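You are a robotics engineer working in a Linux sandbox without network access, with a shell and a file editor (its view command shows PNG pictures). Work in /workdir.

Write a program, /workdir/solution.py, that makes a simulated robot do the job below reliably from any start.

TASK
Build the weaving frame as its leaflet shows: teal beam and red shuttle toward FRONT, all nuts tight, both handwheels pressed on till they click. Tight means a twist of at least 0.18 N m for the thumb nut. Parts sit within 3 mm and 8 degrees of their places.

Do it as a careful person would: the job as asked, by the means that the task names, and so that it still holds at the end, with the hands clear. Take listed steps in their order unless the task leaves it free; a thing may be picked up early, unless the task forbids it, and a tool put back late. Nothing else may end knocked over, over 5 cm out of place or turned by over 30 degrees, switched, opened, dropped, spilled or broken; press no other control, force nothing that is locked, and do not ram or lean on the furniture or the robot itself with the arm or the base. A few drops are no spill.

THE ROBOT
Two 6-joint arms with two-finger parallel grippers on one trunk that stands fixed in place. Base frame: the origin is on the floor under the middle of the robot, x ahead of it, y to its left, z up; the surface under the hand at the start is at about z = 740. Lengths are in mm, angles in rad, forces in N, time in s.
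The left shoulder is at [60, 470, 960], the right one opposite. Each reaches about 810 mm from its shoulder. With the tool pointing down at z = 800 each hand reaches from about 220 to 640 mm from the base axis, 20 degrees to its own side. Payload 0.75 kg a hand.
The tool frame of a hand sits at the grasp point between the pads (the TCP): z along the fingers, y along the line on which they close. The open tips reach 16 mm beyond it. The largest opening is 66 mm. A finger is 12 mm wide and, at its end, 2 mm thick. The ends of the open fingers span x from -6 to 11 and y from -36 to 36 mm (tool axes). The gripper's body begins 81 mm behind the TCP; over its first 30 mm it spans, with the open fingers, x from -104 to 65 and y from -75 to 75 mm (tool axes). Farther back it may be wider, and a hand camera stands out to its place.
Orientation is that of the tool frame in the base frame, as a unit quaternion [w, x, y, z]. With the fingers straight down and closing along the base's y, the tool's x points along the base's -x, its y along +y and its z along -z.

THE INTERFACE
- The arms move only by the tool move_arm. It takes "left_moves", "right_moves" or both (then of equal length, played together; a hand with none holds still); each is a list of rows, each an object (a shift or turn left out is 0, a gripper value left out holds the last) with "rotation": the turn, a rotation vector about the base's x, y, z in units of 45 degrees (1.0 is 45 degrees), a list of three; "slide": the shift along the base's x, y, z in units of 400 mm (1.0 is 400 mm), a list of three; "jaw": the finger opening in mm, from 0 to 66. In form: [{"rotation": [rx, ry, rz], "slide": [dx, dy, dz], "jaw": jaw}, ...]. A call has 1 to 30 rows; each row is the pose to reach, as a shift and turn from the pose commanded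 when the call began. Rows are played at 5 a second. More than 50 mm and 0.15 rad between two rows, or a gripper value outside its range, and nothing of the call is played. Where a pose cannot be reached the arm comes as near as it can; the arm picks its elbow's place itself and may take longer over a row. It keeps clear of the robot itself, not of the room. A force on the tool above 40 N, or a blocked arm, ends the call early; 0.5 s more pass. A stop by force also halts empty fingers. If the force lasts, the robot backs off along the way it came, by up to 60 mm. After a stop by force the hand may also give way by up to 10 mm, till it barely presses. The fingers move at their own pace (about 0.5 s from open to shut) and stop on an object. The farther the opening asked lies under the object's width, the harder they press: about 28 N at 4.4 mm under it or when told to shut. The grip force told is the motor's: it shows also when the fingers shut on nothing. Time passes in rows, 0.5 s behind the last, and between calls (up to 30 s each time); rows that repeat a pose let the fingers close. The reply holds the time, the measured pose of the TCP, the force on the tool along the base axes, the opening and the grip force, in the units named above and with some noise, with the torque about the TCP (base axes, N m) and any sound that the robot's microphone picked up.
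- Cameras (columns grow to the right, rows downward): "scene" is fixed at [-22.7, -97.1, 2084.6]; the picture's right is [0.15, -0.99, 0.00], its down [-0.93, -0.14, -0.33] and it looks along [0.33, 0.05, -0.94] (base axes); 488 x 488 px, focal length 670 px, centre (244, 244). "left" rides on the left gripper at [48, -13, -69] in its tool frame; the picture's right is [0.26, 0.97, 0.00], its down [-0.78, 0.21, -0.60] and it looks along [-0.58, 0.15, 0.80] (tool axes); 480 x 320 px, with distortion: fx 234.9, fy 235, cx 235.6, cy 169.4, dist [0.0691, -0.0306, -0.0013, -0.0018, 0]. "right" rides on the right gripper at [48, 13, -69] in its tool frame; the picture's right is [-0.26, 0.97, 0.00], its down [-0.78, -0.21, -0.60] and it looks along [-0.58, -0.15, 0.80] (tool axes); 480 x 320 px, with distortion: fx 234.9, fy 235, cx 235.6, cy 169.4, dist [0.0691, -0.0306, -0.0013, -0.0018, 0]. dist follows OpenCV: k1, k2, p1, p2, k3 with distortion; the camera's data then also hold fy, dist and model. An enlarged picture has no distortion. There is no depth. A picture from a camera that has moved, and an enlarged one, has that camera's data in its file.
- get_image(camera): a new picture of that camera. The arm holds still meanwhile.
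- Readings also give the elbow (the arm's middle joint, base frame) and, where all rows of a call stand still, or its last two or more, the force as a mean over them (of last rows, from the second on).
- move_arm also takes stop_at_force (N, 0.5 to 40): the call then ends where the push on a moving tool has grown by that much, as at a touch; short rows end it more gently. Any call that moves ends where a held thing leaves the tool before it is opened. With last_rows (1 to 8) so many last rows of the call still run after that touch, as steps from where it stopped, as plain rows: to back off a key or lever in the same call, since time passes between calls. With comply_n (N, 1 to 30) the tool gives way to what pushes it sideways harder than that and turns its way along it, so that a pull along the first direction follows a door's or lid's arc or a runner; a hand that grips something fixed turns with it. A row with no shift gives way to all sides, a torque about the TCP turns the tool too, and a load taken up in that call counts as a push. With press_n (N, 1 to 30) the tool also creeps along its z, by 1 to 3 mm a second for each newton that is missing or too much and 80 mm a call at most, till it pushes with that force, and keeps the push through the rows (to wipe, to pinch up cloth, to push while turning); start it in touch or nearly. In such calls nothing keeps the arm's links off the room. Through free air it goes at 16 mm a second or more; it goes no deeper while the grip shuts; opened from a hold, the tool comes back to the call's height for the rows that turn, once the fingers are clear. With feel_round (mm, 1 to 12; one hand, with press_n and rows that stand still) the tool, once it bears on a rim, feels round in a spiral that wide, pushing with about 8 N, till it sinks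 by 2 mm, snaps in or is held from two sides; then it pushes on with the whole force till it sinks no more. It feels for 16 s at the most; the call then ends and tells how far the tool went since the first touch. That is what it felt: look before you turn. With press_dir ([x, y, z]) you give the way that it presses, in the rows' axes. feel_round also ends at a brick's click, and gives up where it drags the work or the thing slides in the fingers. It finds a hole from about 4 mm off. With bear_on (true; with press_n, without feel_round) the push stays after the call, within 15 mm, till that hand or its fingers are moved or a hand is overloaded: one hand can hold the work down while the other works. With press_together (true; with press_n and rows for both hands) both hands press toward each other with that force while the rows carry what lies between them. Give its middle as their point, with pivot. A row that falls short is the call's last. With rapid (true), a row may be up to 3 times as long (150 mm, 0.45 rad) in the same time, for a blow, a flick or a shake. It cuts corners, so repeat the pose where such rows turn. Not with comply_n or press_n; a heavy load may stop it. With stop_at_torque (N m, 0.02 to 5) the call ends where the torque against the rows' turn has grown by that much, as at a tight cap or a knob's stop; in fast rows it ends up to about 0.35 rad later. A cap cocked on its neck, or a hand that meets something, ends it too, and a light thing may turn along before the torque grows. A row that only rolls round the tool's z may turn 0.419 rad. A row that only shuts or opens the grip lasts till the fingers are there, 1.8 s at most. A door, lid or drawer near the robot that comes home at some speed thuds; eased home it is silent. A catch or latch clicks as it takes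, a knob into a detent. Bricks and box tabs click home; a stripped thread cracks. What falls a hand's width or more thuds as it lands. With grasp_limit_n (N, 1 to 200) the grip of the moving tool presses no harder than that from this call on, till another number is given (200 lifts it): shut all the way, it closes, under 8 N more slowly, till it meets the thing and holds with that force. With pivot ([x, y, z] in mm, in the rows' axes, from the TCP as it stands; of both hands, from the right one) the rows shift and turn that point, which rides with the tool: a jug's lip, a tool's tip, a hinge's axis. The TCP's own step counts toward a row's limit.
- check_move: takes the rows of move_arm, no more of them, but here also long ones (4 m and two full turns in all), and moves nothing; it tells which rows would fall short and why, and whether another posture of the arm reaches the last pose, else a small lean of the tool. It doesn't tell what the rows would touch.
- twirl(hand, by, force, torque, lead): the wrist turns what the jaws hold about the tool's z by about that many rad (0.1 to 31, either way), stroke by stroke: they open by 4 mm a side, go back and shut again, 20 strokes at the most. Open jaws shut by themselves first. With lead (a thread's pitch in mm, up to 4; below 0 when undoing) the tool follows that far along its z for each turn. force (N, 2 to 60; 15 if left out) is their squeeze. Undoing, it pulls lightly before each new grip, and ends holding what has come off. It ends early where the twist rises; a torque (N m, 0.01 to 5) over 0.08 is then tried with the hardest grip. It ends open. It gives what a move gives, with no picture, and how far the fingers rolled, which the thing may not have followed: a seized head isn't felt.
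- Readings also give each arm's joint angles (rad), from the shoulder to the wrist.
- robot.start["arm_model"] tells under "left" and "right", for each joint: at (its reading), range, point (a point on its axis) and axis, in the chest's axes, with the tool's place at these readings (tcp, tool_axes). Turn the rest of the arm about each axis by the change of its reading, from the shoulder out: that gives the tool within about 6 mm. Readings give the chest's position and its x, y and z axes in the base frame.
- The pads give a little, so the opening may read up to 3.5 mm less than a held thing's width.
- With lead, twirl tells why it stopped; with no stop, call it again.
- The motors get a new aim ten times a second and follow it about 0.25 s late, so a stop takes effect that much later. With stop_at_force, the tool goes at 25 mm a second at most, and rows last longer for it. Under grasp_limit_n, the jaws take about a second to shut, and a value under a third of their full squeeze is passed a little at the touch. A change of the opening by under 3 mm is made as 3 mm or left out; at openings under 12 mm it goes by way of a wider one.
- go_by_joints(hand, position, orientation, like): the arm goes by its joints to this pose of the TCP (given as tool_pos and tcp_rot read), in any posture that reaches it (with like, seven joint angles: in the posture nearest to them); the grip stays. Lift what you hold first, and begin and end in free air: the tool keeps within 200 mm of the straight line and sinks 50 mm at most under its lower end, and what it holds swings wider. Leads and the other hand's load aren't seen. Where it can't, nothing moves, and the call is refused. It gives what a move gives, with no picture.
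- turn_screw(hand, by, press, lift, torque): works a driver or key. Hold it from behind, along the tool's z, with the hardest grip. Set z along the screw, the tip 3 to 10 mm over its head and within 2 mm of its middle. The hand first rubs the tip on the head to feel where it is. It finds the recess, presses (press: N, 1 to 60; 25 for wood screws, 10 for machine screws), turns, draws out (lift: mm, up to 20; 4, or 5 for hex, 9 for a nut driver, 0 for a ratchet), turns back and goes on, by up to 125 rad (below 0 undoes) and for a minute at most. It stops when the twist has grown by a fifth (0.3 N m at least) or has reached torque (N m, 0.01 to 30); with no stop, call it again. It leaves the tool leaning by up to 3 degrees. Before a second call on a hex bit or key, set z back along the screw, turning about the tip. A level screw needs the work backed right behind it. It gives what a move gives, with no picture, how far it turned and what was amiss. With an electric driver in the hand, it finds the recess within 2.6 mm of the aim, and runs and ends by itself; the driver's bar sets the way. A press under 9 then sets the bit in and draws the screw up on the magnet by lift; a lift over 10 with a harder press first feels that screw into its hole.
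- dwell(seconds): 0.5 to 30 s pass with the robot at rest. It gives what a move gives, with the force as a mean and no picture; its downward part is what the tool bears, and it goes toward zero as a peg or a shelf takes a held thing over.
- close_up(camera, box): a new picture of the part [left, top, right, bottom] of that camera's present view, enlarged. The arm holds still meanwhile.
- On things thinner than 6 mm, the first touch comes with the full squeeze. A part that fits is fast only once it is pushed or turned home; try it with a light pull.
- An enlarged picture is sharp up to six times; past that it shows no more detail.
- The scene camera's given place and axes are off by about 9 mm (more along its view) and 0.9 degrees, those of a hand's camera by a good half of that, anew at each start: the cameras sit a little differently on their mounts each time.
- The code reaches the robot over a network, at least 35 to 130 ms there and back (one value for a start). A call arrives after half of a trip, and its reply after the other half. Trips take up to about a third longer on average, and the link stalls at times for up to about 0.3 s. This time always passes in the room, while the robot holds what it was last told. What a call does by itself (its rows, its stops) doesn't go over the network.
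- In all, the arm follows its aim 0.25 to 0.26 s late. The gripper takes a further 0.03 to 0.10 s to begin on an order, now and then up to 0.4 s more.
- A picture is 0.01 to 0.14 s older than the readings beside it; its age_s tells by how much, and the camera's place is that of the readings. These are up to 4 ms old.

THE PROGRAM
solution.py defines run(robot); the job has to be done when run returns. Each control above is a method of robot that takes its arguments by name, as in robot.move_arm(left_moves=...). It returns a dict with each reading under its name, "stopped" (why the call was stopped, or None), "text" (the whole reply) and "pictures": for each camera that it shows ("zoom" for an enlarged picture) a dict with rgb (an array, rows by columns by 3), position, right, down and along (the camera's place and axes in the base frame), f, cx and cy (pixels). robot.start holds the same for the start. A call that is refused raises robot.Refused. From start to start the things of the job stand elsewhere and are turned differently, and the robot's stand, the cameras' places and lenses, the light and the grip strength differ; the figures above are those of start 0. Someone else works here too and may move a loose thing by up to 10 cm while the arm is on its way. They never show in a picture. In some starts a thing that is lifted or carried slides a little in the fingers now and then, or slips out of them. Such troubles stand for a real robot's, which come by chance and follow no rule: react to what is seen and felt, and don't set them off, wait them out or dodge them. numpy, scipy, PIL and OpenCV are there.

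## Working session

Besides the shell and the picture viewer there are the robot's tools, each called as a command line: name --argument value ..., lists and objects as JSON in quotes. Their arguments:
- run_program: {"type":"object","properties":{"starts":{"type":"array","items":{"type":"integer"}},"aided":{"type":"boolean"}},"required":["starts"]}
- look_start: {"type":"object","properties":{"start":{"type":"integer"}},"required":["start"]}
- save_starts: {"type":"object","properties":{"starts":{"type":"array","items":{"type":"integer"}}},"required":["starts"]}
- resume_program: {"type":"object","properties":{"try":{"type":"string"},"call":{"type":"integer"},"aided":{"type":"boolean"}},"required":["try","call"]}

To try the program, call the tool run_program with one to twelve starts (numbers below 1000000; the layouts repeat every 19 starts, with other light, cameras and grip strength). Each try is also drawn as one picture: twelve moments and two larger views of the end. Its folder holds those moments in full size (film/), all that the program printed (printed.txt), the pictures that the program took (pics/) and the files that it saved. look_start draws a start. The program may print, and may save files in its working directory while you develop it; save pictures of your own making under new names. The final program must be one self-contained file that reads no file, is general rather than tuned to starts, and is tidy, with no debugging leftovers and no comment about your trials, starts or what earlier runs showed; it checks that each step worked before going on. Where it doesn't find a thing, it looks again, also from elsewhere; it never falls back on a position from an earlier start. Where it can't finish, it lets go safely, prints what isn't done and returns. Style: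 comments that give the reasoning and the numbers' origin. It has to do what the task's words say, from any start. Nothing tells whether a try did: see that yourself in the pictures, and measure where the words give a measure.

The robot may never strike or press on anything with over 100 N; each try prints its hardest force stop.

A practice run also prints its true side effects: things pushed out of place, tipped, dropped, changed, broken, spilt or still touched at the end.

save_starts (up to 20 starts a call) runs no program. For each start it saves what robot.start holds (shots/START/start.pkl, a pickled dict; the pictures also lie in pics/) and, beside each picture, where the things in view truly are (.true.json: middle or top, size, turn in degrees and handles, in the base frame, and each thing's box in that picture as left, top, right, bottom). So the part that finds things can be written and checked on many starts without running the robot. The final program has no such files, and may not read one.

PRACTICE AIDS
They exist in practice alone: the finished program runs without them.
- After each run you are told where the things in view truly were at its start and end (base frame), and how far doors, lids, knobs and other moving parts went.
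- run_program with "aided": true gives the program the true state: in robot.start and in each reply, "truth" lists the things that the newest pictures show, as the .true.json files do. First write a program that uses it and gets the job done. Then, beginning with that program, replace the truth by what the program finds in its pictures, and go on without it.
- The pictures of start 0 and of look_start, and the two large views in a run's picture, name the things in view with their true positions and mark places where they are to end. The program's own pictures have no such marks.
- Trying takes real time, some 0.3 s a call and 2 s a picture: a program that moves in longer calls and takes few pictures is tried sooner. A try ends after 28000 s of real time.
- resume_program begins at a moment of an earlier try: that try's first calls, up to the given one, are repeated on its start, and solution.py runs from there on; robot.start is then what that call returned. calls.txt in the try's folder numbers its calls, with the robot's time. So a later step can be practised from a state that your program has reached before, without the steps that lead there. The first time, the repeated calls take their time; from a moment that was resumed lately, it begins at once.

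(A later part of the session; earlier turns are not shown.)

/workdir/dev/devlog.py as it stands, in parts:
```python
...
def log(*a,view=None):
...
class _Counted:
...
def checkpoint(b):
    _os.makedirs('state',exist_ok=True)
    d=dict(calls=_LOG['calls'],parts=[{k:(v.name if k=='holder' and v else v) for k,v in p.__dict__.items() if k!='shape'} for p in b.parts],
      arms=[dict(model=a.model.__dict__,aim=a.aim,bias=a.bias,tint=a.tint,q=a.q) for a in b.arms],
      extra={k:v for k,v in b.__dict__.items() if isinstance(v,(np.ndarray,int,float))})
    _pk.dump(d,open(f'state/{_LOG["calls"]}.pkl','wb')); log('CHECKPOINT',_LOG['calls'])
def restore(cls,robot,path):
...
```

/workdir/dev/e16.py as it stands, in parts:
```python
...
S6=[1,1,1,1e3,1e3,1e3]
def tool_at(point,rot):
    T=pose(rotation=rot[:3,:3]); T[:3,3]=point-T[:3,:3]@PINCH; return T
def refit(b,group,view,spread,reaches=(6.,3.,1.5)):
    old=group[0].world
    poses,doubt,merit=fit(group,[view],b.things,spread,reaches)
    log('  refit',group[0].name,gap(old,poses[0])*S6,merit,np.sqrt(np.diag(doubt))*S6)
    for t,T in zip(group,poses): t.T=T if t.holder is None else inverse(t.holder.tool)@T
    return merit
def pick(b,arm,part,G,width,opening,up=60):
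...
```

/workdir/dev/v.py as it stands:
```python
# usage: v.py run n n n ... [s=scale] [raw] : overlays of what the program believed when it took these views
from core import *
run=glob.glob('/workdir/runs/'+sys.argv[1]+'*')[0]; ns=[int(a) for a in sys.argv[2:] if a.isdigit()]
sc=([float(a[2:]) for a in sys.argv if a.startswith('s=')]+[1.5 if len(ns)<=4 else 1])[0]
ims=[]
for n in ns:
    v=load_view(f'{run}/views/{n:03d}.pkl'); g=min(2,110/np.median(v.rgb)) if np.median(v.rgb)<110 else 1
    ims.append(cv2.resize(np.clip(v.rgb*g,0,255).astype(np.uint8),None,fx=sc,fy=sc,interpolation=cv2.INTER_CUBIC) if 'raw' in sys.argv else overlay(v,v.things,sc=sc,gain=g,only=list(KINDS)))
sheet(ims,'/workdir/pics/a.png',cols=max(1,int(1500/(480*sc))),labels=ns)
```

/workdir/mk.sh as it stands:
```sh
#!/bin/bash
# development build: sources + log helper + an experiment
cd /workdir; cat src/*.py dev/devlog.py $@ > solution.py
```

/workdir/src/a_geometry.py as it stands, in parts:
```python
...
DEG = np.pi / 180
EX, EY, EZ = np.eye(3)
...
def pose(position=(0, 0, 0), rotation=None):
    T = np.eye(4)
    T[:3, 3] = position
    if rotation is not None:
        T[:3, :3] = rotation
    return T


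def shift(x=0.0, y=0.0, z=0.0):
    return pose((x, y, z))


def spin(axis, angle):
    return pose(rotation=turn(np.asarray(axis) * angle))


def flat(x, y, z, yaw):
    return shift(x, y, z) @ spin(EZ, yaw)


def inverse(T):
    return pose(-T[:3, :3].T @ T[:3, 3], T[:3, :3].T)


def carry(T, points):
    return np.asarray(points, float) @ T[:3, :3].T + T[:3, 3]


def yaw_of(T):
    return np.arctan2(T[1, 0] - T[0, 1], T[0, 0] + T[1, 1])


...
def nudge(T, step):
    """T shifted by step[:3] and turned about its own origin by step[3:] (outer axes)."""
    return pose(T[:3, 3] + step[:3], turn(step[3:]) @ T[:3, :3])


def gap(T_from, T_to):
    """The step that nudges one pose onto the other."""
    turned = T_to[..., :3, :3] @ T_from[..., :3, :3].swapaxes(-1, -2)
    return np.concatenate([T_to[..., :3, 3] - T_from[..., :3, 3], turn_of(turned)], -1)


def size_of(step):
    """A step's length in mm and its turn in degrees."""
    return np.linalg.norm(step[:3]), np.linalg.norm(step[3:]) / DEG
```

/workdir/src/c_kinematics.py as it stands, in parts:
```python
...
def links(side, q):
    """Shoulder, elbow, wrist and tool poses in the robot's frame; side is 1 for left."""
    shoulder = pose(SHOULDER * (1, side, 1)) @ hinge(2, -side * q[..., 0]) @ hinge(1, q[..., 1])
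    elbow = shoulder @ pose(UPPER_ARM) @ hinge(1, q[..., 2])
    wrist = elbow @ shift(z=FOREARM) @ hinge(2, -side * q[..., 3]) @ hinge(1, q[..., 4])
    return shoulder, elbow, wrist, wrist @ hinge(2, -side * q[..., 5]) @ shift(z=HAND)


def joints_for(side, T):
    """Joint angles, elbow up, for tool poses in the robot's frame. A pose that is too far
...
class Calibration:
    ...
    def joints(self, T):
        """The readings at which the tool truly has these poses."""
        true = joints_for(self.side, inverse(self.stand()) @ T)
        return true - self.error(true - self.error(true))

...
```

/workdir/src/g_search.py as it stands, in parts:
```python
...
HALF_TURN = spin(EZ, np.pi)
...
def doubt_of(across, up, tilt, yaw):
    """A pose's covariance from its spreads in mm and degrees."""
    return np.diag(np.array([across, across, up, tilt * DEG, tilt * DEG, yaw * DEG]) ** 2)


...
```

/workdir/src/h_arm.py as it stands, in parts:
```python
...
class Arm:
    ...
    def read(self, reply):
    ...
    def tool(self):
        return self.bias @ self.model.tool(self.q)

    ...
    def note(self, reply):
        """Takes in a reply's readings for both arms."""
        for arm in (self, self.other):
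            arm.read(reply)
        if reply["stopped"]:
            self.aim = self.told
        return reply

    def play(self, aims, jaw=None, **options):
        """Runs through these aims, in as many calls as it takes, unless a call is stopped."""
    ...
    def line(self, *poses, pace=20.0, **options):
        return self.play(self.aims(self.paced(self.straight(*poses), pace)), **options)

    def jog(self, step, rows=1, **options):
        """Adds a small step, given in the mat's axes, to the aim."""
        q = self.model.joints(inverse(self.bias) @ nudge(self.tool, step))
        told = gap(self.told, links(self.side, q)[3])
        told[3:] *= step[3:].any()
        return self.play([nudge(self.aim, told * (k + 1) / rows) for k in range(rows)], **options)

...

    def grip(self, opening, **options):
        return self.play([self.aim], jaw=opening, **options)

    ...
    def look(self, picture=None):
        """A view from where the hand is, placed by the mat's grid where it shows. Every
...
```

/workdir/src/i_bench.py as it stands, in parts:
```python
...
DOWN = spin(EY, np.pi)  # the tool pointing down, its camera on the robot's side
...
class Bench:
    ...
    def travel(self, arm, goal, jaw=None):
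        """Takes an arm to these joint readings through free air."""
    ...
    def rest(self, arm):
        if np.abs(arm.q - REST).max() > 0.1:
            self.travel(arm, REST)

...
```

```bash
cd /workdir; cat runs/017_start8/log.txt; python3 dev/v.py 017 1 2 3 4 5 s=1.5 2>&1 | tail -3
```

```text
[45 60s 3]    travel right [ 0.7  -0.61  2.16 -0.01  1.57  0.71] [ -5.57  -2.83 -10.36  -5.57  16.67   9.82]
[46 64s 5]    travel left [0.69 0.53 1.61 0.01 1.04 0.66] [  4.81  -4.16   6.97 -18.17 -15.81  -0.43]
[47 64s 6] #1 look left True [-0.   0.2 -0.   0.4 -0.4 -0.3] 0
[47 64s 6]   refit side [-0.03 -0.11 -0.15 -1.62 -0.06  0.16] 1.04 [ 0.24  0.45  0.26 10.31  3.15  1.18]
[47 64s 6]    home [  5.14  -3.97  -7.92 -18.85 -15.16  -0.13] [  5.2   -3.71   7.18 -16.89 -15.41  -0.65] [-3.1   2.8   0.62]
[48 65s 7]    home [-0.32 -0.12 -0.31 -4.15  0.26  2.71] [  4.89  -3.84   6.88 -21.02 -15.22   2.13] [-3.3   1.8   1.22]
[49 66s 8]    home [-3.62  2.07 -9.29  5.84  5.96 -0.65] [  1.27  -1.74   3.62 -15.12  -9.27   1.58] [-1.89 -0.    1.21]
[50 67s 8]    home [-2.48  1.04 -3.06 11.02 11.92 -1.52] [ -1.2   -0.7    0.58 -10.28  -3.04   0.2 ] [0.7 0.5 0.5]
[51 68s 9]    home [-0.67 -0.45  0.64  7.31  7.71 -1.34] [-1.9  -1.18  1.25 -3.16  4.86 -1.31] [-0.29  0.2   1.8 ]
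[52 69s 9]    home [  4.25  -4.39   4.37 -13.26 -19.41  -2.29] [  2.39  -5.51   5.53 -16.14 -14.69  -3.41] [-3.3   3.3   1.42]
[53 69s 10]    home [ 0.6  -1.18  2.4  -2.42 -6.29 -2.11] [  2.99  -6.67   7.9  -18.41 -21.03  -5.61] [-3.1   2.9   0.82]
[54 70s 11]    home [-0.43 -0.35  1.2  -1.25 -5.43 -2.4 ] [  2.55  -7.04   9.1  -17.2  -20.19  -5.84] [-2.6   2.9   0.21]
[55 71s 11]    home [-0.14 -0.46  1.11 -2.47 -6.43 -2.07] [  2.41  -7.5   10.2  -18.41 -21.21  -5.49] [-0.8  2.2 -0.2]
[56 72s 12]    home [ 0.48 -0.27  0.91 -4.15 -7.95 -2.33] [  2.89  -7.77  11.11 -20.1  -22.76  -5.7 ] [-1.5   1.9   0.21]
[58 74s 15] grip 19.4 33.2 [ 0.31  0.07  0.12  2.77 -3.46  1.03] [-1.4   2.    0.41]
[59 76s 18] lifted 19.4 [  3.74  -7.9   21.18 -34.35 -35.21  -6.49] [-0.32 -0.1  -3.8 ]
[60 76s 19] #2 look left True [ 0.1 -0.3 -0.1  1.7 -1.4  0.8] 1
[60 76s 19]   refit side [ 0.5   0.26  0.44 12.38 -1.71  0.96] 0.99 [0.2  0.06 0.18 2.   2.11 0.87]
[61 78s 22]    travel left [0.82 0.63 1.23 0.02 1.33 0.8 ] [  1.4   -7.01   9.93 -22.7  -12.76  -3.91]
[61 78s 22]    home [  1.38  -7.     4.02 -22.79 -12.62  -3.7 ] [  1.4   -7.01   9.93 -22.7  -12.76  -3.91] [-4.11  4.59 -1.58]
[62 79s 23]    home [-0.81 -0.81  1.38 -0.25 -6.37 -4.73] [  0.59  -7.8   11.28 -22.84 -19.2   -8.53] [-2.92  4.1  -2.09]
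[63 80s 24]    home [-1.02  0.33 -0.15  1.24 -4.65 -3.11] [ -0.43  -7.47  11.14 -21.35 -17.46  -6.84] [-4.01  4.29 -1.58]
[64 80s 24] #3 look left True [ 0.2  0.3 -0.1 -0.6  0.2  0.1] 1
[64 80s 24]   refit side [ 0.22 -0.05 -0.2  -1.77 -1.92 -0.99] 0.93 [ 0.29  0.44  0.26 10.21  2.87  1.69]
[64 80s 24]   refit base [-0.01 -0.1   0.    0.04  0.01  0.1 ] 0.95 [0.66 0.26 0.29 1.73 1.72 3.28]
[64 80s 24] CHECKPOINT 64
[64 80s 24]  step 76 [-0.74  0.39 -3.91  5.31 -2.1  -2.91] [  0.14  -7.06  11.06 -19.51 -16.82  -7.64] [-4.01  4.29 -1.58]
[65 81s 25]  step 74 [-2.16  2.07 -5.76 10.69  4.24 -0.4 ] [ -2.01  -5.     7.33 -14.15 -10.41  -5.27] [ 0.3 -0.2 -0.4]
[66 82s 26]  step 72 [-0.36  1.39 -4.97  5.82  2.   -2.46] [-2.36 -3.59  4.38 -8.39 -8.34 -7.69] [ 2.   -0.6  -0.41]
[67 82s 28]  step 70 [ 0.55  0.5  -2.81  4.4   1.97 -1.96] [-1.81 -3.1   3.57 -9.88 -8.32 -7.45] [ 0.99 -1.1  -1.31]
[68 83s 29]  step 69 [ 0.96  0.22 -0.04  3.32  0.95 -1.8 ] [ -0.85  -2.88   4.53 -10.99  -9.32  -7.48] [ 1.1  -0.7   0.39]
[69 84s 29]  step 68 [ 1.28  0.01  1.48  0.46 -1.16 -1.52] [  0.42  -2.89   7.   -13.87 -11.43  -7.25] [-0.6  0.9 -0.6]
[70 85s 32]  step 67 [ 1.36 -0.34  0.66 -1.78 -2.18 -1.4 ] [  1.78  -3.25   8.66 -16.09 -12.46  -7.1 ] [-3.21  3.4  -0.18]
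[71 86s 34]  step 66 [ 1.86 -0.89 -0.92 -6.85 -6.3   0.77] [  3.65  -4.13   8.72 -21.08 -16.64  -4.77] [-4.51  4.79 -0.68]
[72 86s 36]  step 65 [-0.22  0.13 -0.01 -7.84 -6.25  0.67] [  3.43  -4.     9.71 -22.02 -16.6   -4.83] [-4.71  4.09 -0.78]
[73 87s 37]  step 64 [-0.31  0.22 -1.11 -7.51 -5.94  0.66] [  3.13  -3.78   9.61 -21.7  -16.3   -4.85] [-3.71  3.79 -1.38]
[74 88s 38]  step 63 [-0.43  0.26 -1.71 -8.04 -6.36  0.6 ] [  2.7   -3.52   8.9  -22.22 -16.72  -4.89] [-4.01  4.29 -0.88]
[75 89s 40]  step 62 [-0.82  0.66 -1.43 -7.25 -4.97  2.79] [  1.88  -2.87   8.48 -21.42 -15.31  -2.79] [-2.71  3.2  -0.39]
[76 90s 42]  step 60 [-1.36  0.56 -3.44 -5.93 -4.19  3.31] [  0.53  -2.3    7.04 -20.06 -14.52  -2.29] [-0.5 -0.2  0.5]
[77 91s 45]  step 58 [-1.49  0.26 -1.92 -2.99 -1.2   3.09] [ -0.96  -2.05   7.13 -17.2  -11.44  -2.81] [ 1.2  -0.2   0.19]
[78 92s 47]  end [-0.2  -0.9   2.17 -4.3  -2.49  3.34] [ -1.17  -2.96   9.29 -18.55 -12.68  -2.82] [ 2.2  -2.3  -1.31]
[79 92s 48] #4 look left True [ 0.2  0.1  0.1 -1.  -0.5 -0.3] 1
[79 92s 48]   refit side [ 0.14  0.02  0.01 -0.56 -2.97  2.13] 0.94 [ 0.28  0.44  0.26 10.11  2.82  1.7 ]
[80 92s 48] CHECKPOINT 80
[80 92s 48]  step 50 [ 0.49 -0.53 -5.76 -2.04  0.59  0.26] [ -0.34  -2.7    9.42 -17.   -12.86  -4.03] [ 2.2  -2.3  -1.31]
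[81 93s 50]  step 40 [ -0.94  -0.23 -13.8    2.28   5.77   1.21] [ -1.25  -2.93   5.64 -12.71  -7.6   -3.3 ] [ 0.91 -2.    0.5 ]
[82 94s 51]  step 30 [ -0.47  -0.66 -11.12   3.71   7.39   0.67] [ -1.71  -3.59   4.52 -11.48  -5.79  -4.55] [ 0.7 -0.9 -0. ]
[83 95s 52]  step 20 [-0.33 -0.76 -9.95  4.28  7.4   0.65] [ -2.03  -4.35   4.56 -11.05  -5.62  -5.11] [ 0.9 -1.4 -0. ]
[84 96s 53]  step 10 [  0.03  -0.92 -10.57   3.48   7.18   1.09] [ -1.98  -5.27   3.98 -11.99  -5.72  -5.1 ] [ 0.8 -0.6  0.7]
[85 97s 54]  step 5 [-0.3  -0.65 -3.75  0.34  4.37  1.13] [ -2.27  -5.93   5.22 -15.23  -8.42  -5.45] [-0.3  0.5 -0.4]
[86 98s 56]  step 2 [-0.37  0.12 -3.07  1.02  5.51  0.71] [ -2.64  -5.81   5.16 -14.66  -7.23  -6.03] [1.5  1.3  0.39]
[87 99s 59]  step 0 [-0.19  0.54 -3.57  3.03  7.04  1.08] [ -2.82  -5.27   3.59 -12.7   -5.65  -5.78] [ 0.71 -0.9   0.7 ]
[88 100s 62]  step -2 [-0.15  0.35 -2.58  3.69  7.76  1.03] [ -2.97  -4.91   3.02 -12.09  -4.87  -5.99] [1.31 0.2  2.49]
[89 101s 66]  step -4 [-0.06  0.26 -3.9   3.69  8.94  1.51] [ -3.02  -4.65   1.12 -12.13  -3.66  -5.57] [-1.25  2.4   8.71]
[91 102s 70] #5 look left True [ 0.  -0.2  0.6 -0.9  1.4  0.9] 1
[91 102s 70]   refit side [-0.15  0.07 -0.27  1.18  7.8  -0.93] 0.91 [0.28 0.43 0.24 9.93 3.13 1.71]
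[91 102s 70] CHECKPOINT 91
```

View /workdir/pics/a.png

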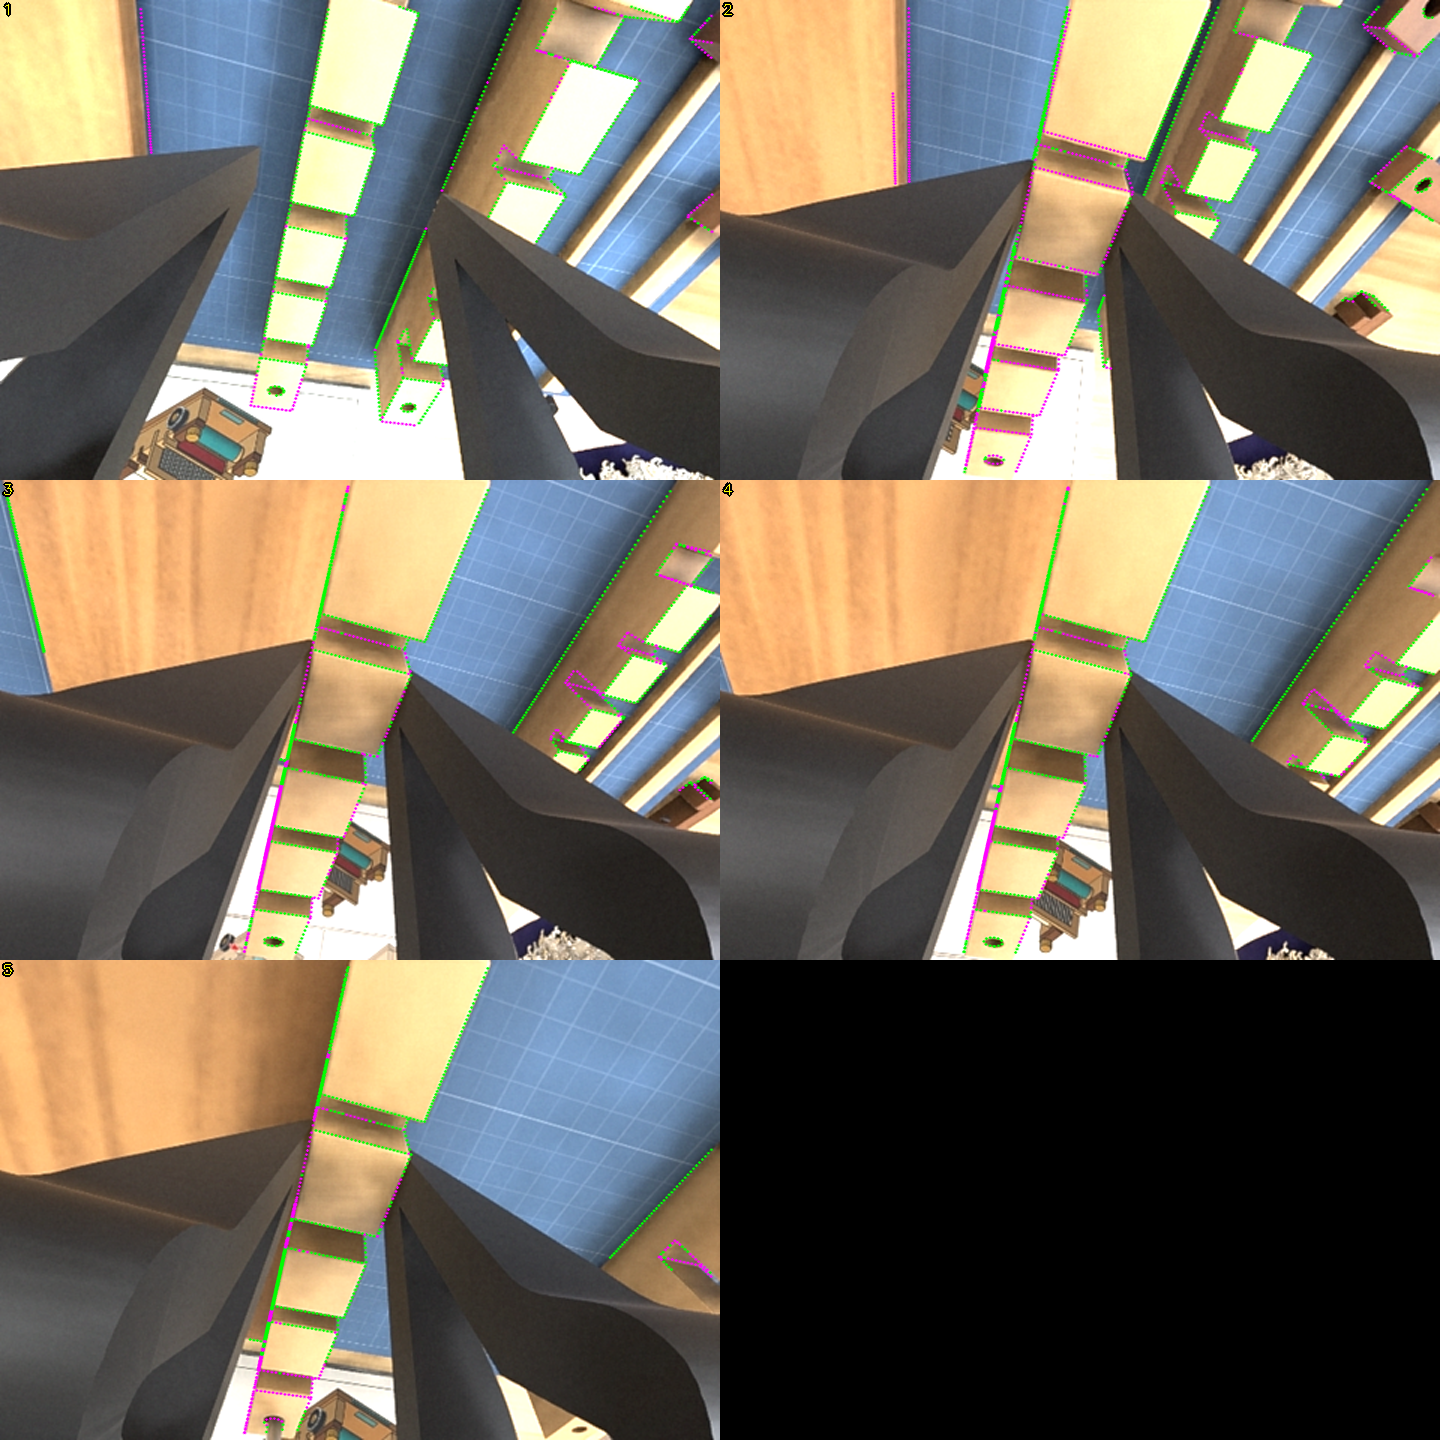

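```bash
cd /workdir && sed -n '1,/^def run/p' dev/e16.py | head -n -1 > dev/x.py && cat > dev/e17.py <<'EOF'
def run(robot):
    b=restore(Bench,_Counted(robot),'/workdir/runs/017_start8/state/91.pkl'); r=b.robot
    arm=b.arms[0]; side=b.parts[1]
    arm.jog(np.r_[0,0,4.5,0,0,0],2); log('unload',gap(arm.told,arm.aim)*S6,arm.force)
    inhand=inverse(arm.tool)@b.base.T
    def show(tag):
        b.base.T=arm.tool@inhand
        v=b.look(arm); log(tag,arm.tool[:3,3],yaw_of(arm.tool@DOWN)/DEG,gap(arm.told,arm.aim)*S6,arm.force,_LOG['last'].get('left_wrist_torque'))
        refit(b,[side],v,doubt_of(2,2,2,3),(6.,3.,1.5)); refit(b,[b.base],v,doubt_of(4,1,.5,3),(10.,5.,3.,1.5))
    def mv(T,n):
        T0=arm.tool; st=gap(T0,T)
        for k in range(n):
            miss=gap(arm.tool,nudge(T0,st*(k+1)/n)); arm.jog(miss*[1,1,.7,1,1,1],3)
            log('  ',gap(arm.tool,nudge(T0,st*(k+1)/n))*S6,gap(arm.told,arm.aim)*S6,arm.force,_LOG['last'].get('left_wrist_torque'))
    T0=arm.tool
    mv(shift(x=-50)@T0,6); show('x')
    mv(shift(x=-50,y=25)@T0,4); show('y')
    c=(arm.tool@inhand)[:3,3]
    mv(pose(c)@spin(EZ,-20*DEG)@pose(-c)@arm.tool,6); show('turn')
    checkpoint(b)
EOF
./mk.sh dev/x.py dev/e17.py
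```

```text
(no output)
```

resume_program --try "017_start8" --call 91

```text
start 8: the program ran to its end; ended at 123 s after 20 calls; force stops 0; side effects: sl side0 is still touched; picture: runs/018_start8/film.png
truly, at the start (base frame, mm): frame base middle [415.0, 20.0, 790.0], turned -90.0 degrees; frame side middle [420.0, 175.0, 771.0], turned -91.0 degrees; frame side middle [420.0, 237.0, 771.0], turned -89.0 degrees; teal cloth beam middle [407.0, -232.0, 771.0], turned 0.0 degrees; cream warp beam middle [473.0, -232.0, 771.0], turned 0.0 degrees; bearing cap middle [320.0, 298.0, 760.0], turned -103.0 degrees; bearing cap middle [505.0, 404.0, 750.0], turned 76.0 degrees; bearing cap middle [397.0, 361.0, 760.0], turned 168.0 degrees; bearing cap middle [523.0, 290.0, 759.0], turned -51.0 degrees; heddle middle [528.0, -225.0, 796.0], turned -90.0 degrees; shed stick middle [352.0, -225.0, 773.0], turned -90.0 degrees; red stick shuttle middle [305.0, -225.0, 773.0], turned -90.0 degrees; handwheel middle [246.0, -130.0, 772.0], turned -161.0 degrees; handwheel middle [246.0, -200.0, 772.0], turned -161.0 degrees; thumb nut middle [255.0, 290.0, 757.0], turned -90.0 degrees; thumb nut middle [255.0, 228.0, 757.0], turned -90.0 degrees
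truly, at the end (base frame, mm): frame base middle [365.0, 39.0, 790.0], turned -104.0 degrees; frame side middle [383.0, 106.0, 788.0], turned -105.0 degrees; frame side middle [420.0, 237.0, 771.0], turned -89.0 degrees; teal cloth beam middle [407.0, -232.0, 771.0], turned 0.0 degrees; cream warp beam middle [473.0, -232.0, 771.0], turned 0.0 degrees; bearing cap middle [320.0, 298.0, 760.0], turned -103.0 degrees; bearing cap middle [505.0, 404.0, 750.0], turned 76.0 degrees; bearing cap middle [397.0, 361.0, 760.0], turned 168.0 degrees; bearing cap middle [523.0, 290.0, 759.0], turned -51.0 degrees; heddle middle [528.0, -225.0, 796.0], turned -90.0 degrees; shed stick middle [352.0, -225.0, 773.0], turned -90.0 degrees; red stick shuttle middle [305.0, -225.0, 773.0], turned -90.0 degrees; handwheel middle [246.0, -130.0, 772.0], turned -161.0 degrees; handwheel middle [246.0, -200.0, 772.0], turned -161.0 degrees; thumb nut middle [255.0, 290.0, 757.0], turned -90.0 degrees; thumb nut middle [255.0, 228.0, 757.0], turned -90.0 degrees
```

```bash
cd /workdir && cat runs/018_start8/log.txt; tail -3 runs/018_start8/calls.txt
```

```text
[92 103s 69] unload [ -3.38  -4.1    1.73 -10.41  -2.    -5.62] [ 0.16 -0.29 10.4 ]
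[93 104s 73]    [-8.02 -0.56 -0.03  9.21  8.94 -5.31] [-11.41  -4.65   1.72  -1.48   7.13 -11.31] [ 6.95 -4.69  6.76] [0.09, 0.18, -0.13]
[94 106s 78]    [-10.32  -5.14   0.36   5.71  13.5  -21.47] [-21.71  -9.79   2.11   3.99  20.87 -32.9 ] [11.33 -4.68  4.14] [-0.04, -0.01, 0.04]
[95 107s 83]    [ -7.53  -5.97   0.58  -5.38   4.95 -17.03] [-29.2  -15.74   2.56  -1.53  26.04 -49.78] [13.03 -3.98  4.13] [0.18, 0.0, 0.23]
[96 108s 87]    [ -4.53  -3.51   0.75  -3.73  -0.97 -12.15] [-33.69 -19.22   3.11  -5.19  24.89 -61.94] [13.93 -1.28  4.82] [0.23, -0.01, 0.2]
[97 109s 91]    [ 1.19  0.93  0.84 -4.97 -6.    1.87] [-32.49 -18.28   3.7   -9.86  18.79 -59.93] [11.03 -1.08  4.24] [0.12, -0.19, 0.2]
[98 110s 96]    [ 1.93  2.41  1.05  4.02 -0.94  5.37] [-30.59 -15.88   4.52  -5.47  17.51 -54.8 ] [12.12 -1.68  3.73] [0.24, 0.03, 0.25]
[99 110s 96] #1 look left True [ 0.  -0.1  0.  -0.1 -0.4 -0.3] 0
[99 110s 96] x [-30.35  66.96  59.1 ] -0.25 [-29.83 -15.52   4.59  -3.61  17.08 -55.72] [12.12 -1.68  3.73] None
[99 110s 96]   refit side [ 1.28  0.62  0.95  3.4  -0.98 28.29] 0.92 [ 0.29  0.53  0.25 12.22  3.19  1.43]
[99 110s 96]   refit base [ 3.72  2.39  0.4   0.84 -3.21  7.48] 0.54 [ 2.35  2.95  0.94  8.64  8.3  30.6 ]
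[100 112s 101]    [ 9.23  5.66  0.37  1.19 -2.22 12.98] [-20.67  -9.91   4.91  -2.67  15.   -42.78] [11.32 -5.48  1.64] [0.22, 0.01, 0.29]
[101 113s 106]    [11.96 10.55  0.64  2.99 -5.31 19.82] [ -8.8    0.59   5.4   -0.04   9.76 -22.9 ] [ 8.02 -7.99  2.36] [0.09, -0.09, 0.35]
[102 114s 110]    [ 14.94   8.9    1.11   3.73 -10.97  40.  ] [ 6.05  9.45  6.24  3.91 -1.24 17.07] [  4.52 -10.39   1.08] [0.07, 0.05, -0.04]
[103 115s 115]    [  5.79   2.14   1.47  -1.64 -12.58  13.69] [ 11.83  11.61   7.24   2.57 -13.92  30.83] [ 0.43 -7.6   4.1 ] [0.01, 0.2, -0.12]
[104 115s 116] #2 look left True [-0.5  0.1 -0.3  0.7 -0.8 -1.2] 1
[104 115s 116] y [-34.62  92.63  58.69] -0.76 [ 12.41  11.63   7.34   4.73 -13.4   30.37] [ 0.43 -7.6   4.1 ] None
[104 115s 116]   refit side [  0.27  -0.79   0.91  -0.81  -7.89 -36.11] 0.88 [0.22 0.09 0.19 2.81 2.46 0.77]
[104 115s 116]   refit base [  3.02   0.04   0.3    1.09  -2.4  -25.77] 0.36 [ 2.34  2.99  0.95  8.65  8.33 30.41]
[105 117s 121]    [ -1.61  -6.04  -0.27  -9.47   1.33 -22.25] [ 10.85   5.6    7.04  -5.78 -12.36   8.08] [-3.5  -1.7  -0.48] [-0.17, -0.1, 0.1]
[106 118s 125]    [ -1.26  -7.36   0.07 -15.17  -8.79 -18.39] [  9.67  -1.7    7.11 -21.75 -20.86 -10.07] [-7.2   4.79  1.24] [-0.16, -0.08, 0.35]
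[107 119s 130]    [ -2.16  -5.52   0.09  -5.53  -5.71 -17.36] [  7.56  -7.16   7.12 -28.58 -25.24 -27.2 ] [-7.58  7.09  4.74] [0.0, 0.0, 0.6]
[108 120s 134]    [-1.99 -2.93  0.23  1.22  0.82 -2.49] [  5.58 -10.07   7.31 -28.9  -22.42 -29.75] [-7.68  8.49  4.74] [0.06, -0.04, 0.56]
[109 122s 138]    [-2.17  1.07  0.23  8.11  0.71 -2.27] [  3.41  -8.99   7.48 -21.99 -19.99 -31.96] [-5.09  5.59  2.23] [0.16, 0.08, 0.53]
[110 123s 142]    [-0.5   2.03 -0.28  1.83  0.69  0.31] [  2.9   -6.96   7.14 -21.36 -17.74 -31.69] [-4.2   4.4   1.02] [0.09, -0.06, 0.64]
[111 123s 143] #3 look left True [-0.4  0.  -0.2 -0.4 -0.4  0.1] 1
[111 123s 143] turn [-9.79 90.06 58.98] -20.66 [  3.1   -6.85   7.08 -20.23 -17.87 -32.77] [-4.2   4.4   1.02] None
[111 123s 143]   refit side [ -0.17   2.12  -0.19  -4.91  -3.45 112.56] 0.97 [ 0.31  0.5   0.24 11.7   4.35  1.37]
[111 123s 143]   refit base [  3.4   -1.43   0.36   0.24  -3.24 -33.84] 0.49 [ 3.    3.84  0.96  8.72  8.34 43.16]
[111 123s 143] CHECKPOINT 111
109 121.7 s move_arm
110 122.9 s move_arm
111 123.0 s close_up
```

```bash
cd /workdir && python3 - <<'EOF'
s=open('src/h_arm.py').read()
a=s.index('    def jog(self'); b=s.index('    def grip(')
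s=s[:a]+'''    def jog(self, change, rows=1, **options):
        """Adds to the aim of each joint."""
        aim = joints_for(self.side, self.aim)
        path = np.linspace(aim, aim + change, rows + 1)[1:]
        return self.play(list(links(self.side, path)[3]), **options)

    def home_in(self, T, within=2.5, tries=8):
        """Corrects the pose till the readings put the tool that near. Returns the miss."""
        for _ in range(tries):
            far, turned = size_of(gap(self.tool, T))
            log('   home', gap(self.tool, T) * [1, 1, 1, 1e3, 1e3, 1e3], 1e3 * (joints_for(self.side, self.aim) - self.q), self.force)  #DEV
            if far < within and turned < within / 2:
                break
            self.jog(0.85 * (self.model.joints(inverse(self.bias) @ T) - self.q))
        return size_of(gap(self.tool, T))[0]

    def steer(self, T, point, rows=1):
        """One fine step that brings a point of the tool frame, and the tool's turn about the
        upright, to where they are at pose T. Waist and elbow stick within 3 to 4 mm, so they
        are left alone: the shoulder sets the height, and the light wrist does the rest."""
        free, at = [1, 3, 4, 5], pose(point)
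        tools = self.bias @ self.model.tool(self.q + 1e-5 * np.eye(6)[free]) @ at
        slopes = gap(self.tool @ at, tools)[:, [0, 1, 2, 5]] / 1e-5
        miss = gap(self.tool @ at, T @ at)[[0, 1, 2, 5]]
        log('   steer', gap(self.tool @ at, T @ at) * [1, 1, 1, 1e3, 1e3, 1e3], 1e3 * (joints_for(self.side, self.aim) - self.q), self.force)  #DEV
        miss[2] = min(miss[2], 0) * 0.8
        change = np.zeros(6)
        change[free] = np.linalg.solve(slopes.T, miss)
        return self.jog(change, rows)

'''+s[b:]
open('src/h_arm.py','w').write(s)
EOF
cat >> dev/x.py <<'EOF'
def release(b,arm,opening,up=45):
    part=arm.load; arm.grip(opening); part.T,part.holder,arm.load=part.world,None,None
    arm.line(arm.tool@shift(z=-up),pace=12)
def insert(b,arm,seat,top,point,steps):
    part=arm.load
    def goal(up): return b.base.T@shift(z=up)@seat@inverse(part.T)
    b.travel(arm,arm.model.joints(goal(top+22)))
    arm.home_in(goal(top+14),3)
    v=b.look(arm); refit(b,[part],v,doubt_of(1,1,1,1),(3.,1.5)); refit(b,[b.base]+[p for p in b.parts if p.seat is not None],v,doubt_of(1,.3,.1,.5),(3.,1.5))
    for up in steps: arm.steer(goal(top+up),carry(part.T,point))
    log(' end',gap(arm.tool,goal(top+steps[-1]))*S6,arm.force)
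    return goal
EOF
cat > dev/e18.py <<'EOF'
def run(robot):
    b=restore(Bench,_Counted(robot),'/workdir/runs/017_start8/state/91.pkl'); r=b.robot
    arm=b.arms[0]; side=b.parts[1]
    arm.play([shift(z=6)@arm.aim]); release(b,arm,36); side.seat=shift(0,70,16)
    cap=b.parts[-1]; nut=[p for p in b.parts if p.name=='nut'][3]
    pick(b,arm,cap,tool_at(np.array([14,0,5.5]),HALF_TURN@DOWN@HALF_TURN@HALF_TURN),20,40,up=50)
    seat=shift(-95,70,61)
    goal=insert(b,arm,seat,21,np.zeros(3),[8,5,3,2,1,0,-1,-3,-6])
    for up in (10,5,2,0,-1): arm.steer(goal(up),carry(cap.T,np.zeros(3)))
    v=b.look(arm); refit(b,[cap],v,doubt_of(1,1,1,1),(3.,1.5))
    release(b,arm,34); cap.seat=seat
    v=b.look(arm); refit(b,[cap],v,doubt_of(1,1,1,1),(3.,1.5))
    checkpoint(b)
    nut.T=flat(*nut.T[:3,3],0)
    pick(b,arm,nut,shift(z=18)@DOWN,26,46,up=50)
    log('nut in hand',nut.T)
    goal=insert(b,arm,shift(-95,70,73),9,np.zeros(3),[8,5,3,2,1,0,-1,-2,-3])
    v=b.look(arm); refit(b,[nut],v,doubt_of(1,1,1,1),(3.,1.5)); log(nut.world)
    checkpoint(b)
    rep=arm.note(r.twirl(hand='left',by=6.3,force=15,torque=0.25,lead=1.0)); log(rep['text'])
    v=b.look(arm); refit(b,[nut],v,doubt_of(2,3,1,1),(6.,3.,1.5)); log(nut.world)
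    checkpoint(b)
EOF
./mk.sh dev/x.py dev/e18.py
```

```text
(no output)
```

resume_program --try "017_start8" --call 91

```text
start 8: the program ran to its end; ended at 209 s after 63 calls; force stops 0; side effects: none; picture: runs/019_start8/film.png
truly, at the start (base frame, mm): frame base middle [415.0, 20.0, 790.0], turned -90.0 degrees; frame side middle [420.0, 175.0, 771.0], turned -91.0 degrees; frame side middle [420.0, 237.0, 771.0], turned -89.0 degrees; teal cloth beam middle [407.0, -232.0, 771.0], turned 0.0 degrees; cream warp beam middle [473.0, -232.0, 771.0], turned 0.0 degrees; bearing cap middle [320.0, 298.0, 760.0], turned -103.0 degrees; bearing cap middle [505.0, 404.0, 750.0], turned 76.0 degrees; bearing cap middle [397.0, 361.0, 760.0], turned 168.0 degrees; bearing cap middle [523.0, 290.0, 759.0], turned -51.0 degrees; heddle middle [528.0, -225.0, 796.0], turned -90.0 degrees; shed stick middle [352.0, -225.0, 773.0], turned -90.0 degrees; red stick shuttle middle [305.0, -225.0, 773.0], turned -90.0 degrees; handwheel middle [246.0, -130.0, 772.0], turned -161.0 degrees; handwheel middle [246.0, -200.0, 772.0], turned -161.0 degrees; thumb nut middle [255.0, 290.0, 757.0], turned -90.0 degrees; thumb nut middle [255.0, 228.0, 757.0], turned -90.0 degrees
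truly, at the end (base frame, mm): frame base middle [415.0, 19.0, 790.0], turned -90.0 degrees; frame side middle [414.0, 88.0, 787.0], turned -90.0 degrees; frame side middle [420.0, 237.0, 771.0], turned -89.0 degrees; teal cloth beam middle [407.0, -232.0, 771.0], turned 0.0 degrees; cream warp beam middle [473.0, -232.0, 771.0], turned 0.0 degrees; bearing cap middle [334.0, 88.0, 813.0], turned 90.0 degrees; bearing cap middle [505.0, 404.0, 750.0], turned 76.0 degrees; bearing cap middle [397.0, 361.0, 760.0], turned 168.0 degrees; bearing cap middle [523.0, 290.0, 759.0], turned -51.0 degrees; heddle middle [528.0, -225.0, 796.0], turned -90.0 degrees; shed stick middle [352.0, -225.0, 773.0], turned -90.0 degrees; red stick shuttle middle [305.0, -225.0, 773.0], turned -90.0 degrees; handwheel middle [246.0, -130.0, 772.0], turned -161.0 degrees; handwheel middle [246.0, -200.0, 772.0], turned -161.0 degrees; thumb nut middle [255.0, 228.0, 757.0], turned -90.0 degrees; thumb nut middle [319.0, 88.0, 835.0], turned -83.0 degrees
```

```bash
cd /workdir && cat runs/019_start8/log.txt; tail -3 runs/019_start8/calls.txt
```

```text
[95 109s 11]    travel left [0.56 0.23 2.21 0.03 0.74 0.32] [  1.05  -0.24   5.55 -12.86 -14.28  -8.33]
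[96 109s 12] #1 look left True [ 0.3 -0.2 -0.1  1.1 -1.1  0.8] 1
[96 109s 12]   refit cap [ 0.21  0.14 -0.51 11.98  0.7  -1.2 ] 1.04 [ 0.15  0.1   0.33  9.18 12.77  3.41]
[96 109s 12]    home [  1.8   -0.34  -9.92   0.9  -11.83 -10.25] [ -4.66 -19.46   3.45   2.74  -1.1  -15.07] [ 2.99 -2.9  -1.52]
[97 110s 12]    home [-2.8   0.57 -7.05  8.42  8.56  4.05] [-0.29 -4.4   7.5   0.48 -7.01 -3.3 ] [1.01 0.   1.59]
[98 111s 13]    home [-0.64 -0.95 -0.99  5.98  6.3   4.9 ] [ 3.59 -0.64  0.77 -1.48  2.74  6.42] [ 0.01 -1.1   1.3 ]
[99 113s 14]    home [-0.21 -1.5  -5.71 -2.18 -5.37 -1.11] [ 8.55 -2.42  2.47 -3.33 -2.84 11.83] [0.2 1.  1. ]
[100 114s 15]    home [-0.03 -0.25  0.56 -2.01 -3.94 -3.08] [ 8.82 -8.1   4.85 -3.9  -3.09  9.65] [ 0.11 -0.2   1.  ]
[101 115s 16] grip 18.7 32.9 [-0.15  0.18 -0.52  1.14 -0.53  1.76] [0.81 0.1  1.9 ]
[102 117s 20] lifted 18.7 [  6.64  -6.21   8.88 -20.78 -29.78  -4.02] [-0.52 -0.2  -3.  ]
[103 117s 20] #2 look left True [-0.1  0.3 -0.1  0.5 -0.3 -0.3] 1
[103 117s 20]   refit cap [  1.03  -0.04   0.19   8.98 -13.48  -0.47] 1.05 [0.11 0.1  0.2  9.31 8.64 2.45]
[105 127s 32]    travel left [ 0.94  0.52  1.5  -0.    1.17 -2.19] [ -0.04  -6.31   8.58 -23.04 -19.84 -17.81]
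[105 127s 32]    home [ -0.09  -6.33   0.72 -23.12 -19.68 -17.84] [  9.3  -15.67  -5.27  -3.12  -9.38  -7.17] [-3.11  5.4   0.22]
[106 128s 33]    home [-0.35 -1.19  0.7  -6.58 -6.78  1.89] [ 10.73 -19.34  -1.04  -4.63 -14.56  -0.43] [-1.6   2.7  -0.09]
[107 128s 33] #3 look left True [-0.4  0.6  0.2  0.7 -3.5  1.2] 2
[107 128s 33]   refit cap [ 0.03  0.19 -0.03  0.86 -2.33 -1.29] 0.96 [ 0.12  0.12  0.25 11.07 10.97  3.18]
[107 128s 33]   refit base [-0.27  0.22  0.02  0.76 -0.51 -0.89] 1.04 [0.08 0.14 0.17 1.47 1.37 1.61]
[107 128s 33]    steer [ 0.15 -0.54 -5.09 -5.49 -3.57  0.43] [  8.37 -20.22  -0.33  -5.38 -12.96  -2.53] [-1.6   2.7  -0.09]
[108 129s 34]    steer [-1.42 -0.09 -6.97 -1.95 -0.19  0.95] [ 10.23 -13.78  -0.35  -3.74 -12.81  -0.41] [-1.9   2.9   0.51]
[109 130s 35]    steer [-0.49  0.02 -3.52 -7.86 -5.7   1.47] [  9.01 -13.84   0.35   1.12 -12.41  -2.28] [-3.01  3.   -0.89]
[110 130s 36]    steer [-1.11  0.9  -3.13 -4.39 -3.55  1.47] [  9.13 -10.4   -0.06   2.75  -7.28  -1.49] [-1.3   1.8   0.61]
[111 131s 37]    steer [  1.37  -0.25   0.01 -14.03 -15.51   0.68] [  8.22 -14.03  -0.13  -0.08  -9.61  -0.42] [-2.2   3.8   0.41]
[112 132s 38]    steer [  1.52  -0.68   0.07 -17.02 -18.21   0.23] [  8.73 -17.23   1.04  -5.69 -16.22   2.94] [-2.4   4.6   0.81]
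[113 133s 40]    steer [-0.52  1.52 -0.6  -8.05 -8.3   3.64] [  8.17 -18.23   1.78  -6.74  -9.58   6.41] [-0.49  0.1   1.8 ]
[114 134s 42]    steer [ -0.54   0.99  -2.58 -10.36  -7.81   5.05] [  8.03 -16.91   1.39  -7.25  -4.34  11.51] [ 1.71 -2.    0.59]
[115 134s 44]    steer [ -0.02  -1.14  -5.68 -19.83 -10.54  -4.44] [  8.45 -12.13   0.96  -4.74 -10.96   6.5 ] [-1.2   1.2   0.61]
[116 135s 45]  end [ -0.58  -0.41  -1.36 -20.87 -10.94  -5.35] [0.71 2.   2.1 ]
[116 135s 45]    steer [ -0.39  -0.7   -6.51 -20.87 -10.94  -5.35] [  8.47 -11.44   1.15  -0.92 -13.49  -0.54] [0.71 2.   2.1 ]
[117 136s 48]    steer [ -0.19  -0.91  -5.93 -22.64 -16.46   1.35] [  9.89 -11.61  -0.03  -0.9  -14.17   2.21] [-0.8  4.5  1.3]
[118 137s 51]    steer [ -0.23  -0.62  -4.46 -24.18 -18.23   0.49] [  9.93 -11.12   0.13   1.8  -16.37   1.49] [-1.78  4.6   3.71]
[119 138s 55]    steer [ -0.82  -0.36  -3.72 -23.83 -17.77   0.31] [ 10.58  -9.32   0.18   4.76 -16.8    1.02] [-1.58  3.9   3.61]
[120 139s 58]    steer [ -0.14  -0.23  -1.78 -24.26 -21.85  -0.67] [ 10.69  -8.8   -0.6    5.78 -16.34  -0.07] [-1.98  6.3   4.41]
[122 140s 61] #4 look left True [-0.6  0.4 -0.2 -0.  -1.   1.5] 3
[122 140s 61]   refit cap [-0.06  0.06 -0.    1.98  2.81  1.7 ] 0.86 [ 0.18  0.13  0.23 11.23 10.36  3.59]
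[125 143s 67] #5 look left True [ 0.1  0.2 -0.2  0.2 -0.2  0.5] 1
[125 143s 67]   refit cap [ 0.09 -0.8  -1.14  1.54 -5.12 -1.92] 0.72 [ 0.3   0.21  0.45 16.35 14.76  6.25]
[125 143s 67] CHECKPOINT 125
[127 151s 73]    travel left [0.98 0.34 2.04 0.01 0.79 0.97] [-2.74 -2.06 -0.69 -5.97  0.83 -2.12]
[128 151s 73] #6 look left True [-0.2 -0.   0.7  0.5  0.1 -0.2] 4
[128 151s 73]   refit nut [ 0.38  0.09 -0.69 -2.65  7.13  3.05] 0.78 [ 0.4   0.27  0.62 16.12 15.79 43.8 ]
[128 151s 73]    home [ -1.45  -1.43 -16.71  -7.01   8.31  -0.26] [ 6.02 -0.17  1.96  4.58 -4.38 -0.86] [ 0.11 -1.    1.2 ]
[129 152s 74]    home [-1.57  0.17 -2.94 -5.26  3.55 -3.73] [  6.22  -2.32   8.14  11.04 -10.64  -9.28] [ 0.6 -0.5  0.5]
[130 153s 74]    home [-0.04 -0.21  0.76 -2.48 -1.89 -1.88] [  6.74  -5.93   8.71   9.38 -10.34  -8.84] [0.91 0.2  1.9 ]
[131 154s 75]    home [ 0.47 -0.34 -4.58  4.45 -0.57 -1.16] [ 7.68 -6.97  3.57  5.18 -0.78 -5.99] [ 0.01 -0.2   0.9 ]
[132 155s 76]    home [ 0.94 -0.78 -0.59  3.08 -2.3   2.61] [ 8.52 -4.68 -1.59 -0.16  2.85  1.94] [ 0.11 -0.7   0.9 ]
[133 156s 77]    home [ 0.47 -1.45  0.19 -0.95  0.37  3.64] [ 9.03 -3.12 -6.29  2.12  5.18  3.87] [0.81 1.   1.5 ]
[134 157s 77]    home [ 0.9  -1.93  0.48 -3.47 -1.03  1.48] [  9.2   -1.89 -11.31   3.66   5.58   3.73] [-0.79  1.6   1.3 ]
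[135 158s 80]    home [ 0.98 -1.95  0.16 -6.37 -2.9  -0.39] [  9.25  -0.95 -13.71   5.21   0.65   1.88] [-1.29  2.5   2.41]
[136 159s 83]    home [ 0.69 -0.54  0.29 -2.44 -3.17 -3.02] [  9.19  -1.76 -13.59   2.76  -1.37   0.79] [-1.07  2.6   6.5 ]
[137 160s 87] grip 24.8 33.2 [ 0.09  0.12  0.    2.13 -1.54  3.29] [-1.48  3.8   3.71]
[138 162s 91] lifted 24.8 [  2.82  -9.9   12.78 -32.86 -18.98  -5.35] [-0.42  0.8  -2.8 ]
[139 162s 92] #7 look left True [ 0.1 -0.1 -0.1  1.4 -0.2  0.6] 1
[139 162s 92]   refit nut [   2.56    0.85    0.11   27.82 -105.61   -0.22] 0.76 [ 0.4   0.3   0.41 23.13 20.83 31.55]
[139 162s 92] nut in hand [[-0.99 -0.    0.11 -3.19]
 [-0.01  1.   -0.02  0.08]
 [-0.11 -0.02 -0.99 17.55]
 [ 0.    0.    0.    1.  ]]
[140 164s 95]    travel left [0.92 0.52 1.49 0.12 1.21 0.87] [ 0.53  0.74  3.48 -9.47 -0.04  2.1 ]
[140 164s 95]    home [ 0.54  0.8  -4.53 -9.33  0.02  2.08] [ -4.3  -10.53   5.51   5.98  -2.02  -4.96] [ 0.1 -0.1  0.5]
[141 165s 96]    home [ 0.09  0.16 -0.9  -2.   -5.4  -4.6 ] [ -2.59 -12.39   9.14   1.76  -7.33  -6.88] [0.21 0.5  1.5 ]
[142 165s 97] #8 look left True [ 0.1  0.1 -0.2  0.2 -0.3 -0.1] 0
[142 165s 97]   refit nut [-0.19 -0.12  0.36 -1.89 -4.06  0.22] 0.69 [ 0.33  0.22  0.44 14.44 13.38 17.08]
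[142 165s 97]   refit base [ 0.36 -0.89  0.03  0.48  0.81 -0.2 ] 0.73 [0.08 0.14 0.21 1.62 1.43 1.34]
[142 165s 97]    steer [ 1.41 -0.51 -6.88  1.75 -0.46 -5.86] [ -3.61 -11.04   6.51   0.4   -4.84  -8.  ] [0.21 0.5  1.5 ]
[143 166s 98]    steer [-1.44 -1.15 -4.47 -1.52  7.95  1.42] [-2.05 -9.71  4.97  6.   -3.15 -7.38] [ 0.41 -1.2   1.  ]
[144 167s 100]    steer [-0.07 -0.92 -2.06 -0.81 -0.18  1.1 ] [-1.44 -9.52  1.56  7.57 -0.93 -6.12] [-1.09 -0.2   1.41]
[145 168s 100]    steer [ 0.9  -1.58 -0.11 -6.14 -5.32  1.32] [ -1.8  -12.08   1.     9.9   -6.69  -6.79] [-1.3   1.8   0.91]
[146 169s 101]    steer [ 0.41  0.06 -0.75  2.14 -4.68 -0.29] [ -0.99 -12.81   0.92   6.18  -7.33  -4.61] [-0.4  0.3  0. ]
[147 169s 102]    steer [-0.1   0.63 -1.66  6.02 -2.35 -1.12] [ -0.62 -11.03  -0.35   3.6   -3.85  -3.82] [ 1.31 -0.4   1.29]
[148 170s 103]    steer [-1.11  0.82 -2.11  8.34 -1.02 -0.07] [ 0.99 -9.66  0.24  1.6   0.25 -0.92] [ 0.1 -1.1  0.5]
[149 171s 104]    steer [-0.38  0.07 -2.26  4.67 -4.47  0.7 ] [ 0.95 -7.43 -0.38  2.96  1.32 -0.76] [-0.8  0.8  0.8]
[150 172s 107]    steer [  0.82  -1.89  -1.74  -4.64 -11.52   2.17] [ 1.4  -6.86 -0.59  4.85 -7.88  0.07] [-1.28  1.    4.41]
[151 173s 110]  end [ -0.13  -0.71  -1.79   1.57 -10.1   -0.7 ] [-2.48  3.2   5.11]
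[152 173s 111] #9 look left True [-0.1  0.   0.   0.1 -0.5  0.1] 0
[152 173s 111]   refit nut [-0.11 -0.04  0.21 -0.21 -3.14  0.35] 0.69 [ 0.32  0.21  0.42 14.1  12.83 17.03]
[152 173s 111] [[  1.    -0.     0.01 -60.59]
 [  0.     1.     0.    69.58]
 [ -0.01  -0.     1.    81.05]
 [  0.     0.     0.     1.  ]]
[152 173s 111] CHECKPOINT 152
[153 209s 172]    >> twirl None ['fingers rolled: 6.301', 'strokes: 3']
[153 209s 172] clock: 208.9
left_tool_pos: [313.5, 94.2, 840.1]
left_tcp_rot: [0.014, 0.994, -0.085, -0.07]
left_ft_force: [1.6, -2.8, -0.6]
left_mean force: [2.0, -3.39, -0.91]
left_wrist_torque: [0.01, -0.06, 0.02]
left_width: 66.0
left_finger_force: 0.0
left_joint angles: [0.923, 0.545, 0.0, 1.543, 0.136, 1.131, -2.452]
left_elbow: [185.0, 305.0, 1185.9]
right_tool_pos: [198.2, -357.2, 1044.5]
right_tcp_rot: [0.007, 0.006, 1.0, 0.002]
right_ft_force: [0.6, -0.3, 1.1]
right_mean force: [0.2, 0.05, 0.04]
right_wrist_torque: [0.02, -0.01, 0.01]
right_width: 66.0
right_finger_force: 0.0
right_joint angles: [0.691, -0.614, 0.0, 2.169, -0.005, 1.573, 0.702]
right_elbow: [-36.0, -549.0, 1240.1]
chest position: [0.0, -0.1, 960.0]
chest axes: [[1.0, 0.0, 0.0], [0.0, 1.0, 0.0], [0.0, 0.0, 1.0]]
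fingers rolled: 6.301
strokes: 3
[154 209s 173] #10 look left True [ 0.2  0.1 -0.1 -0.5  2.   1.6] 1
[154 209s 173]   refit nut [ 3.96 -2.64 -1.82  1.14  5.53  0.02] 0.56 [ 0.78  0.27  0.71 16.28 16.41 17.18]
[154 209s 173] [[ -0.96  -0.15   0.24 -68.16]
 [  0.16  -0.99   0.02  68.89]
 [  0.23   0.06   0.97  72.46]
 [  0.     0.     0.     1.  ]]
[154 209s 173] CHECKPOINT 154
152 172.9 s close_up
153 208.9 s twirl
154 209.1 s close_up
```

```bash
cd /workdir && python3 dev/v.py 019 2 4 5 6 7 8 9 10 s=1.5 2>&1 | tail -3
```

```text
(no output)
```

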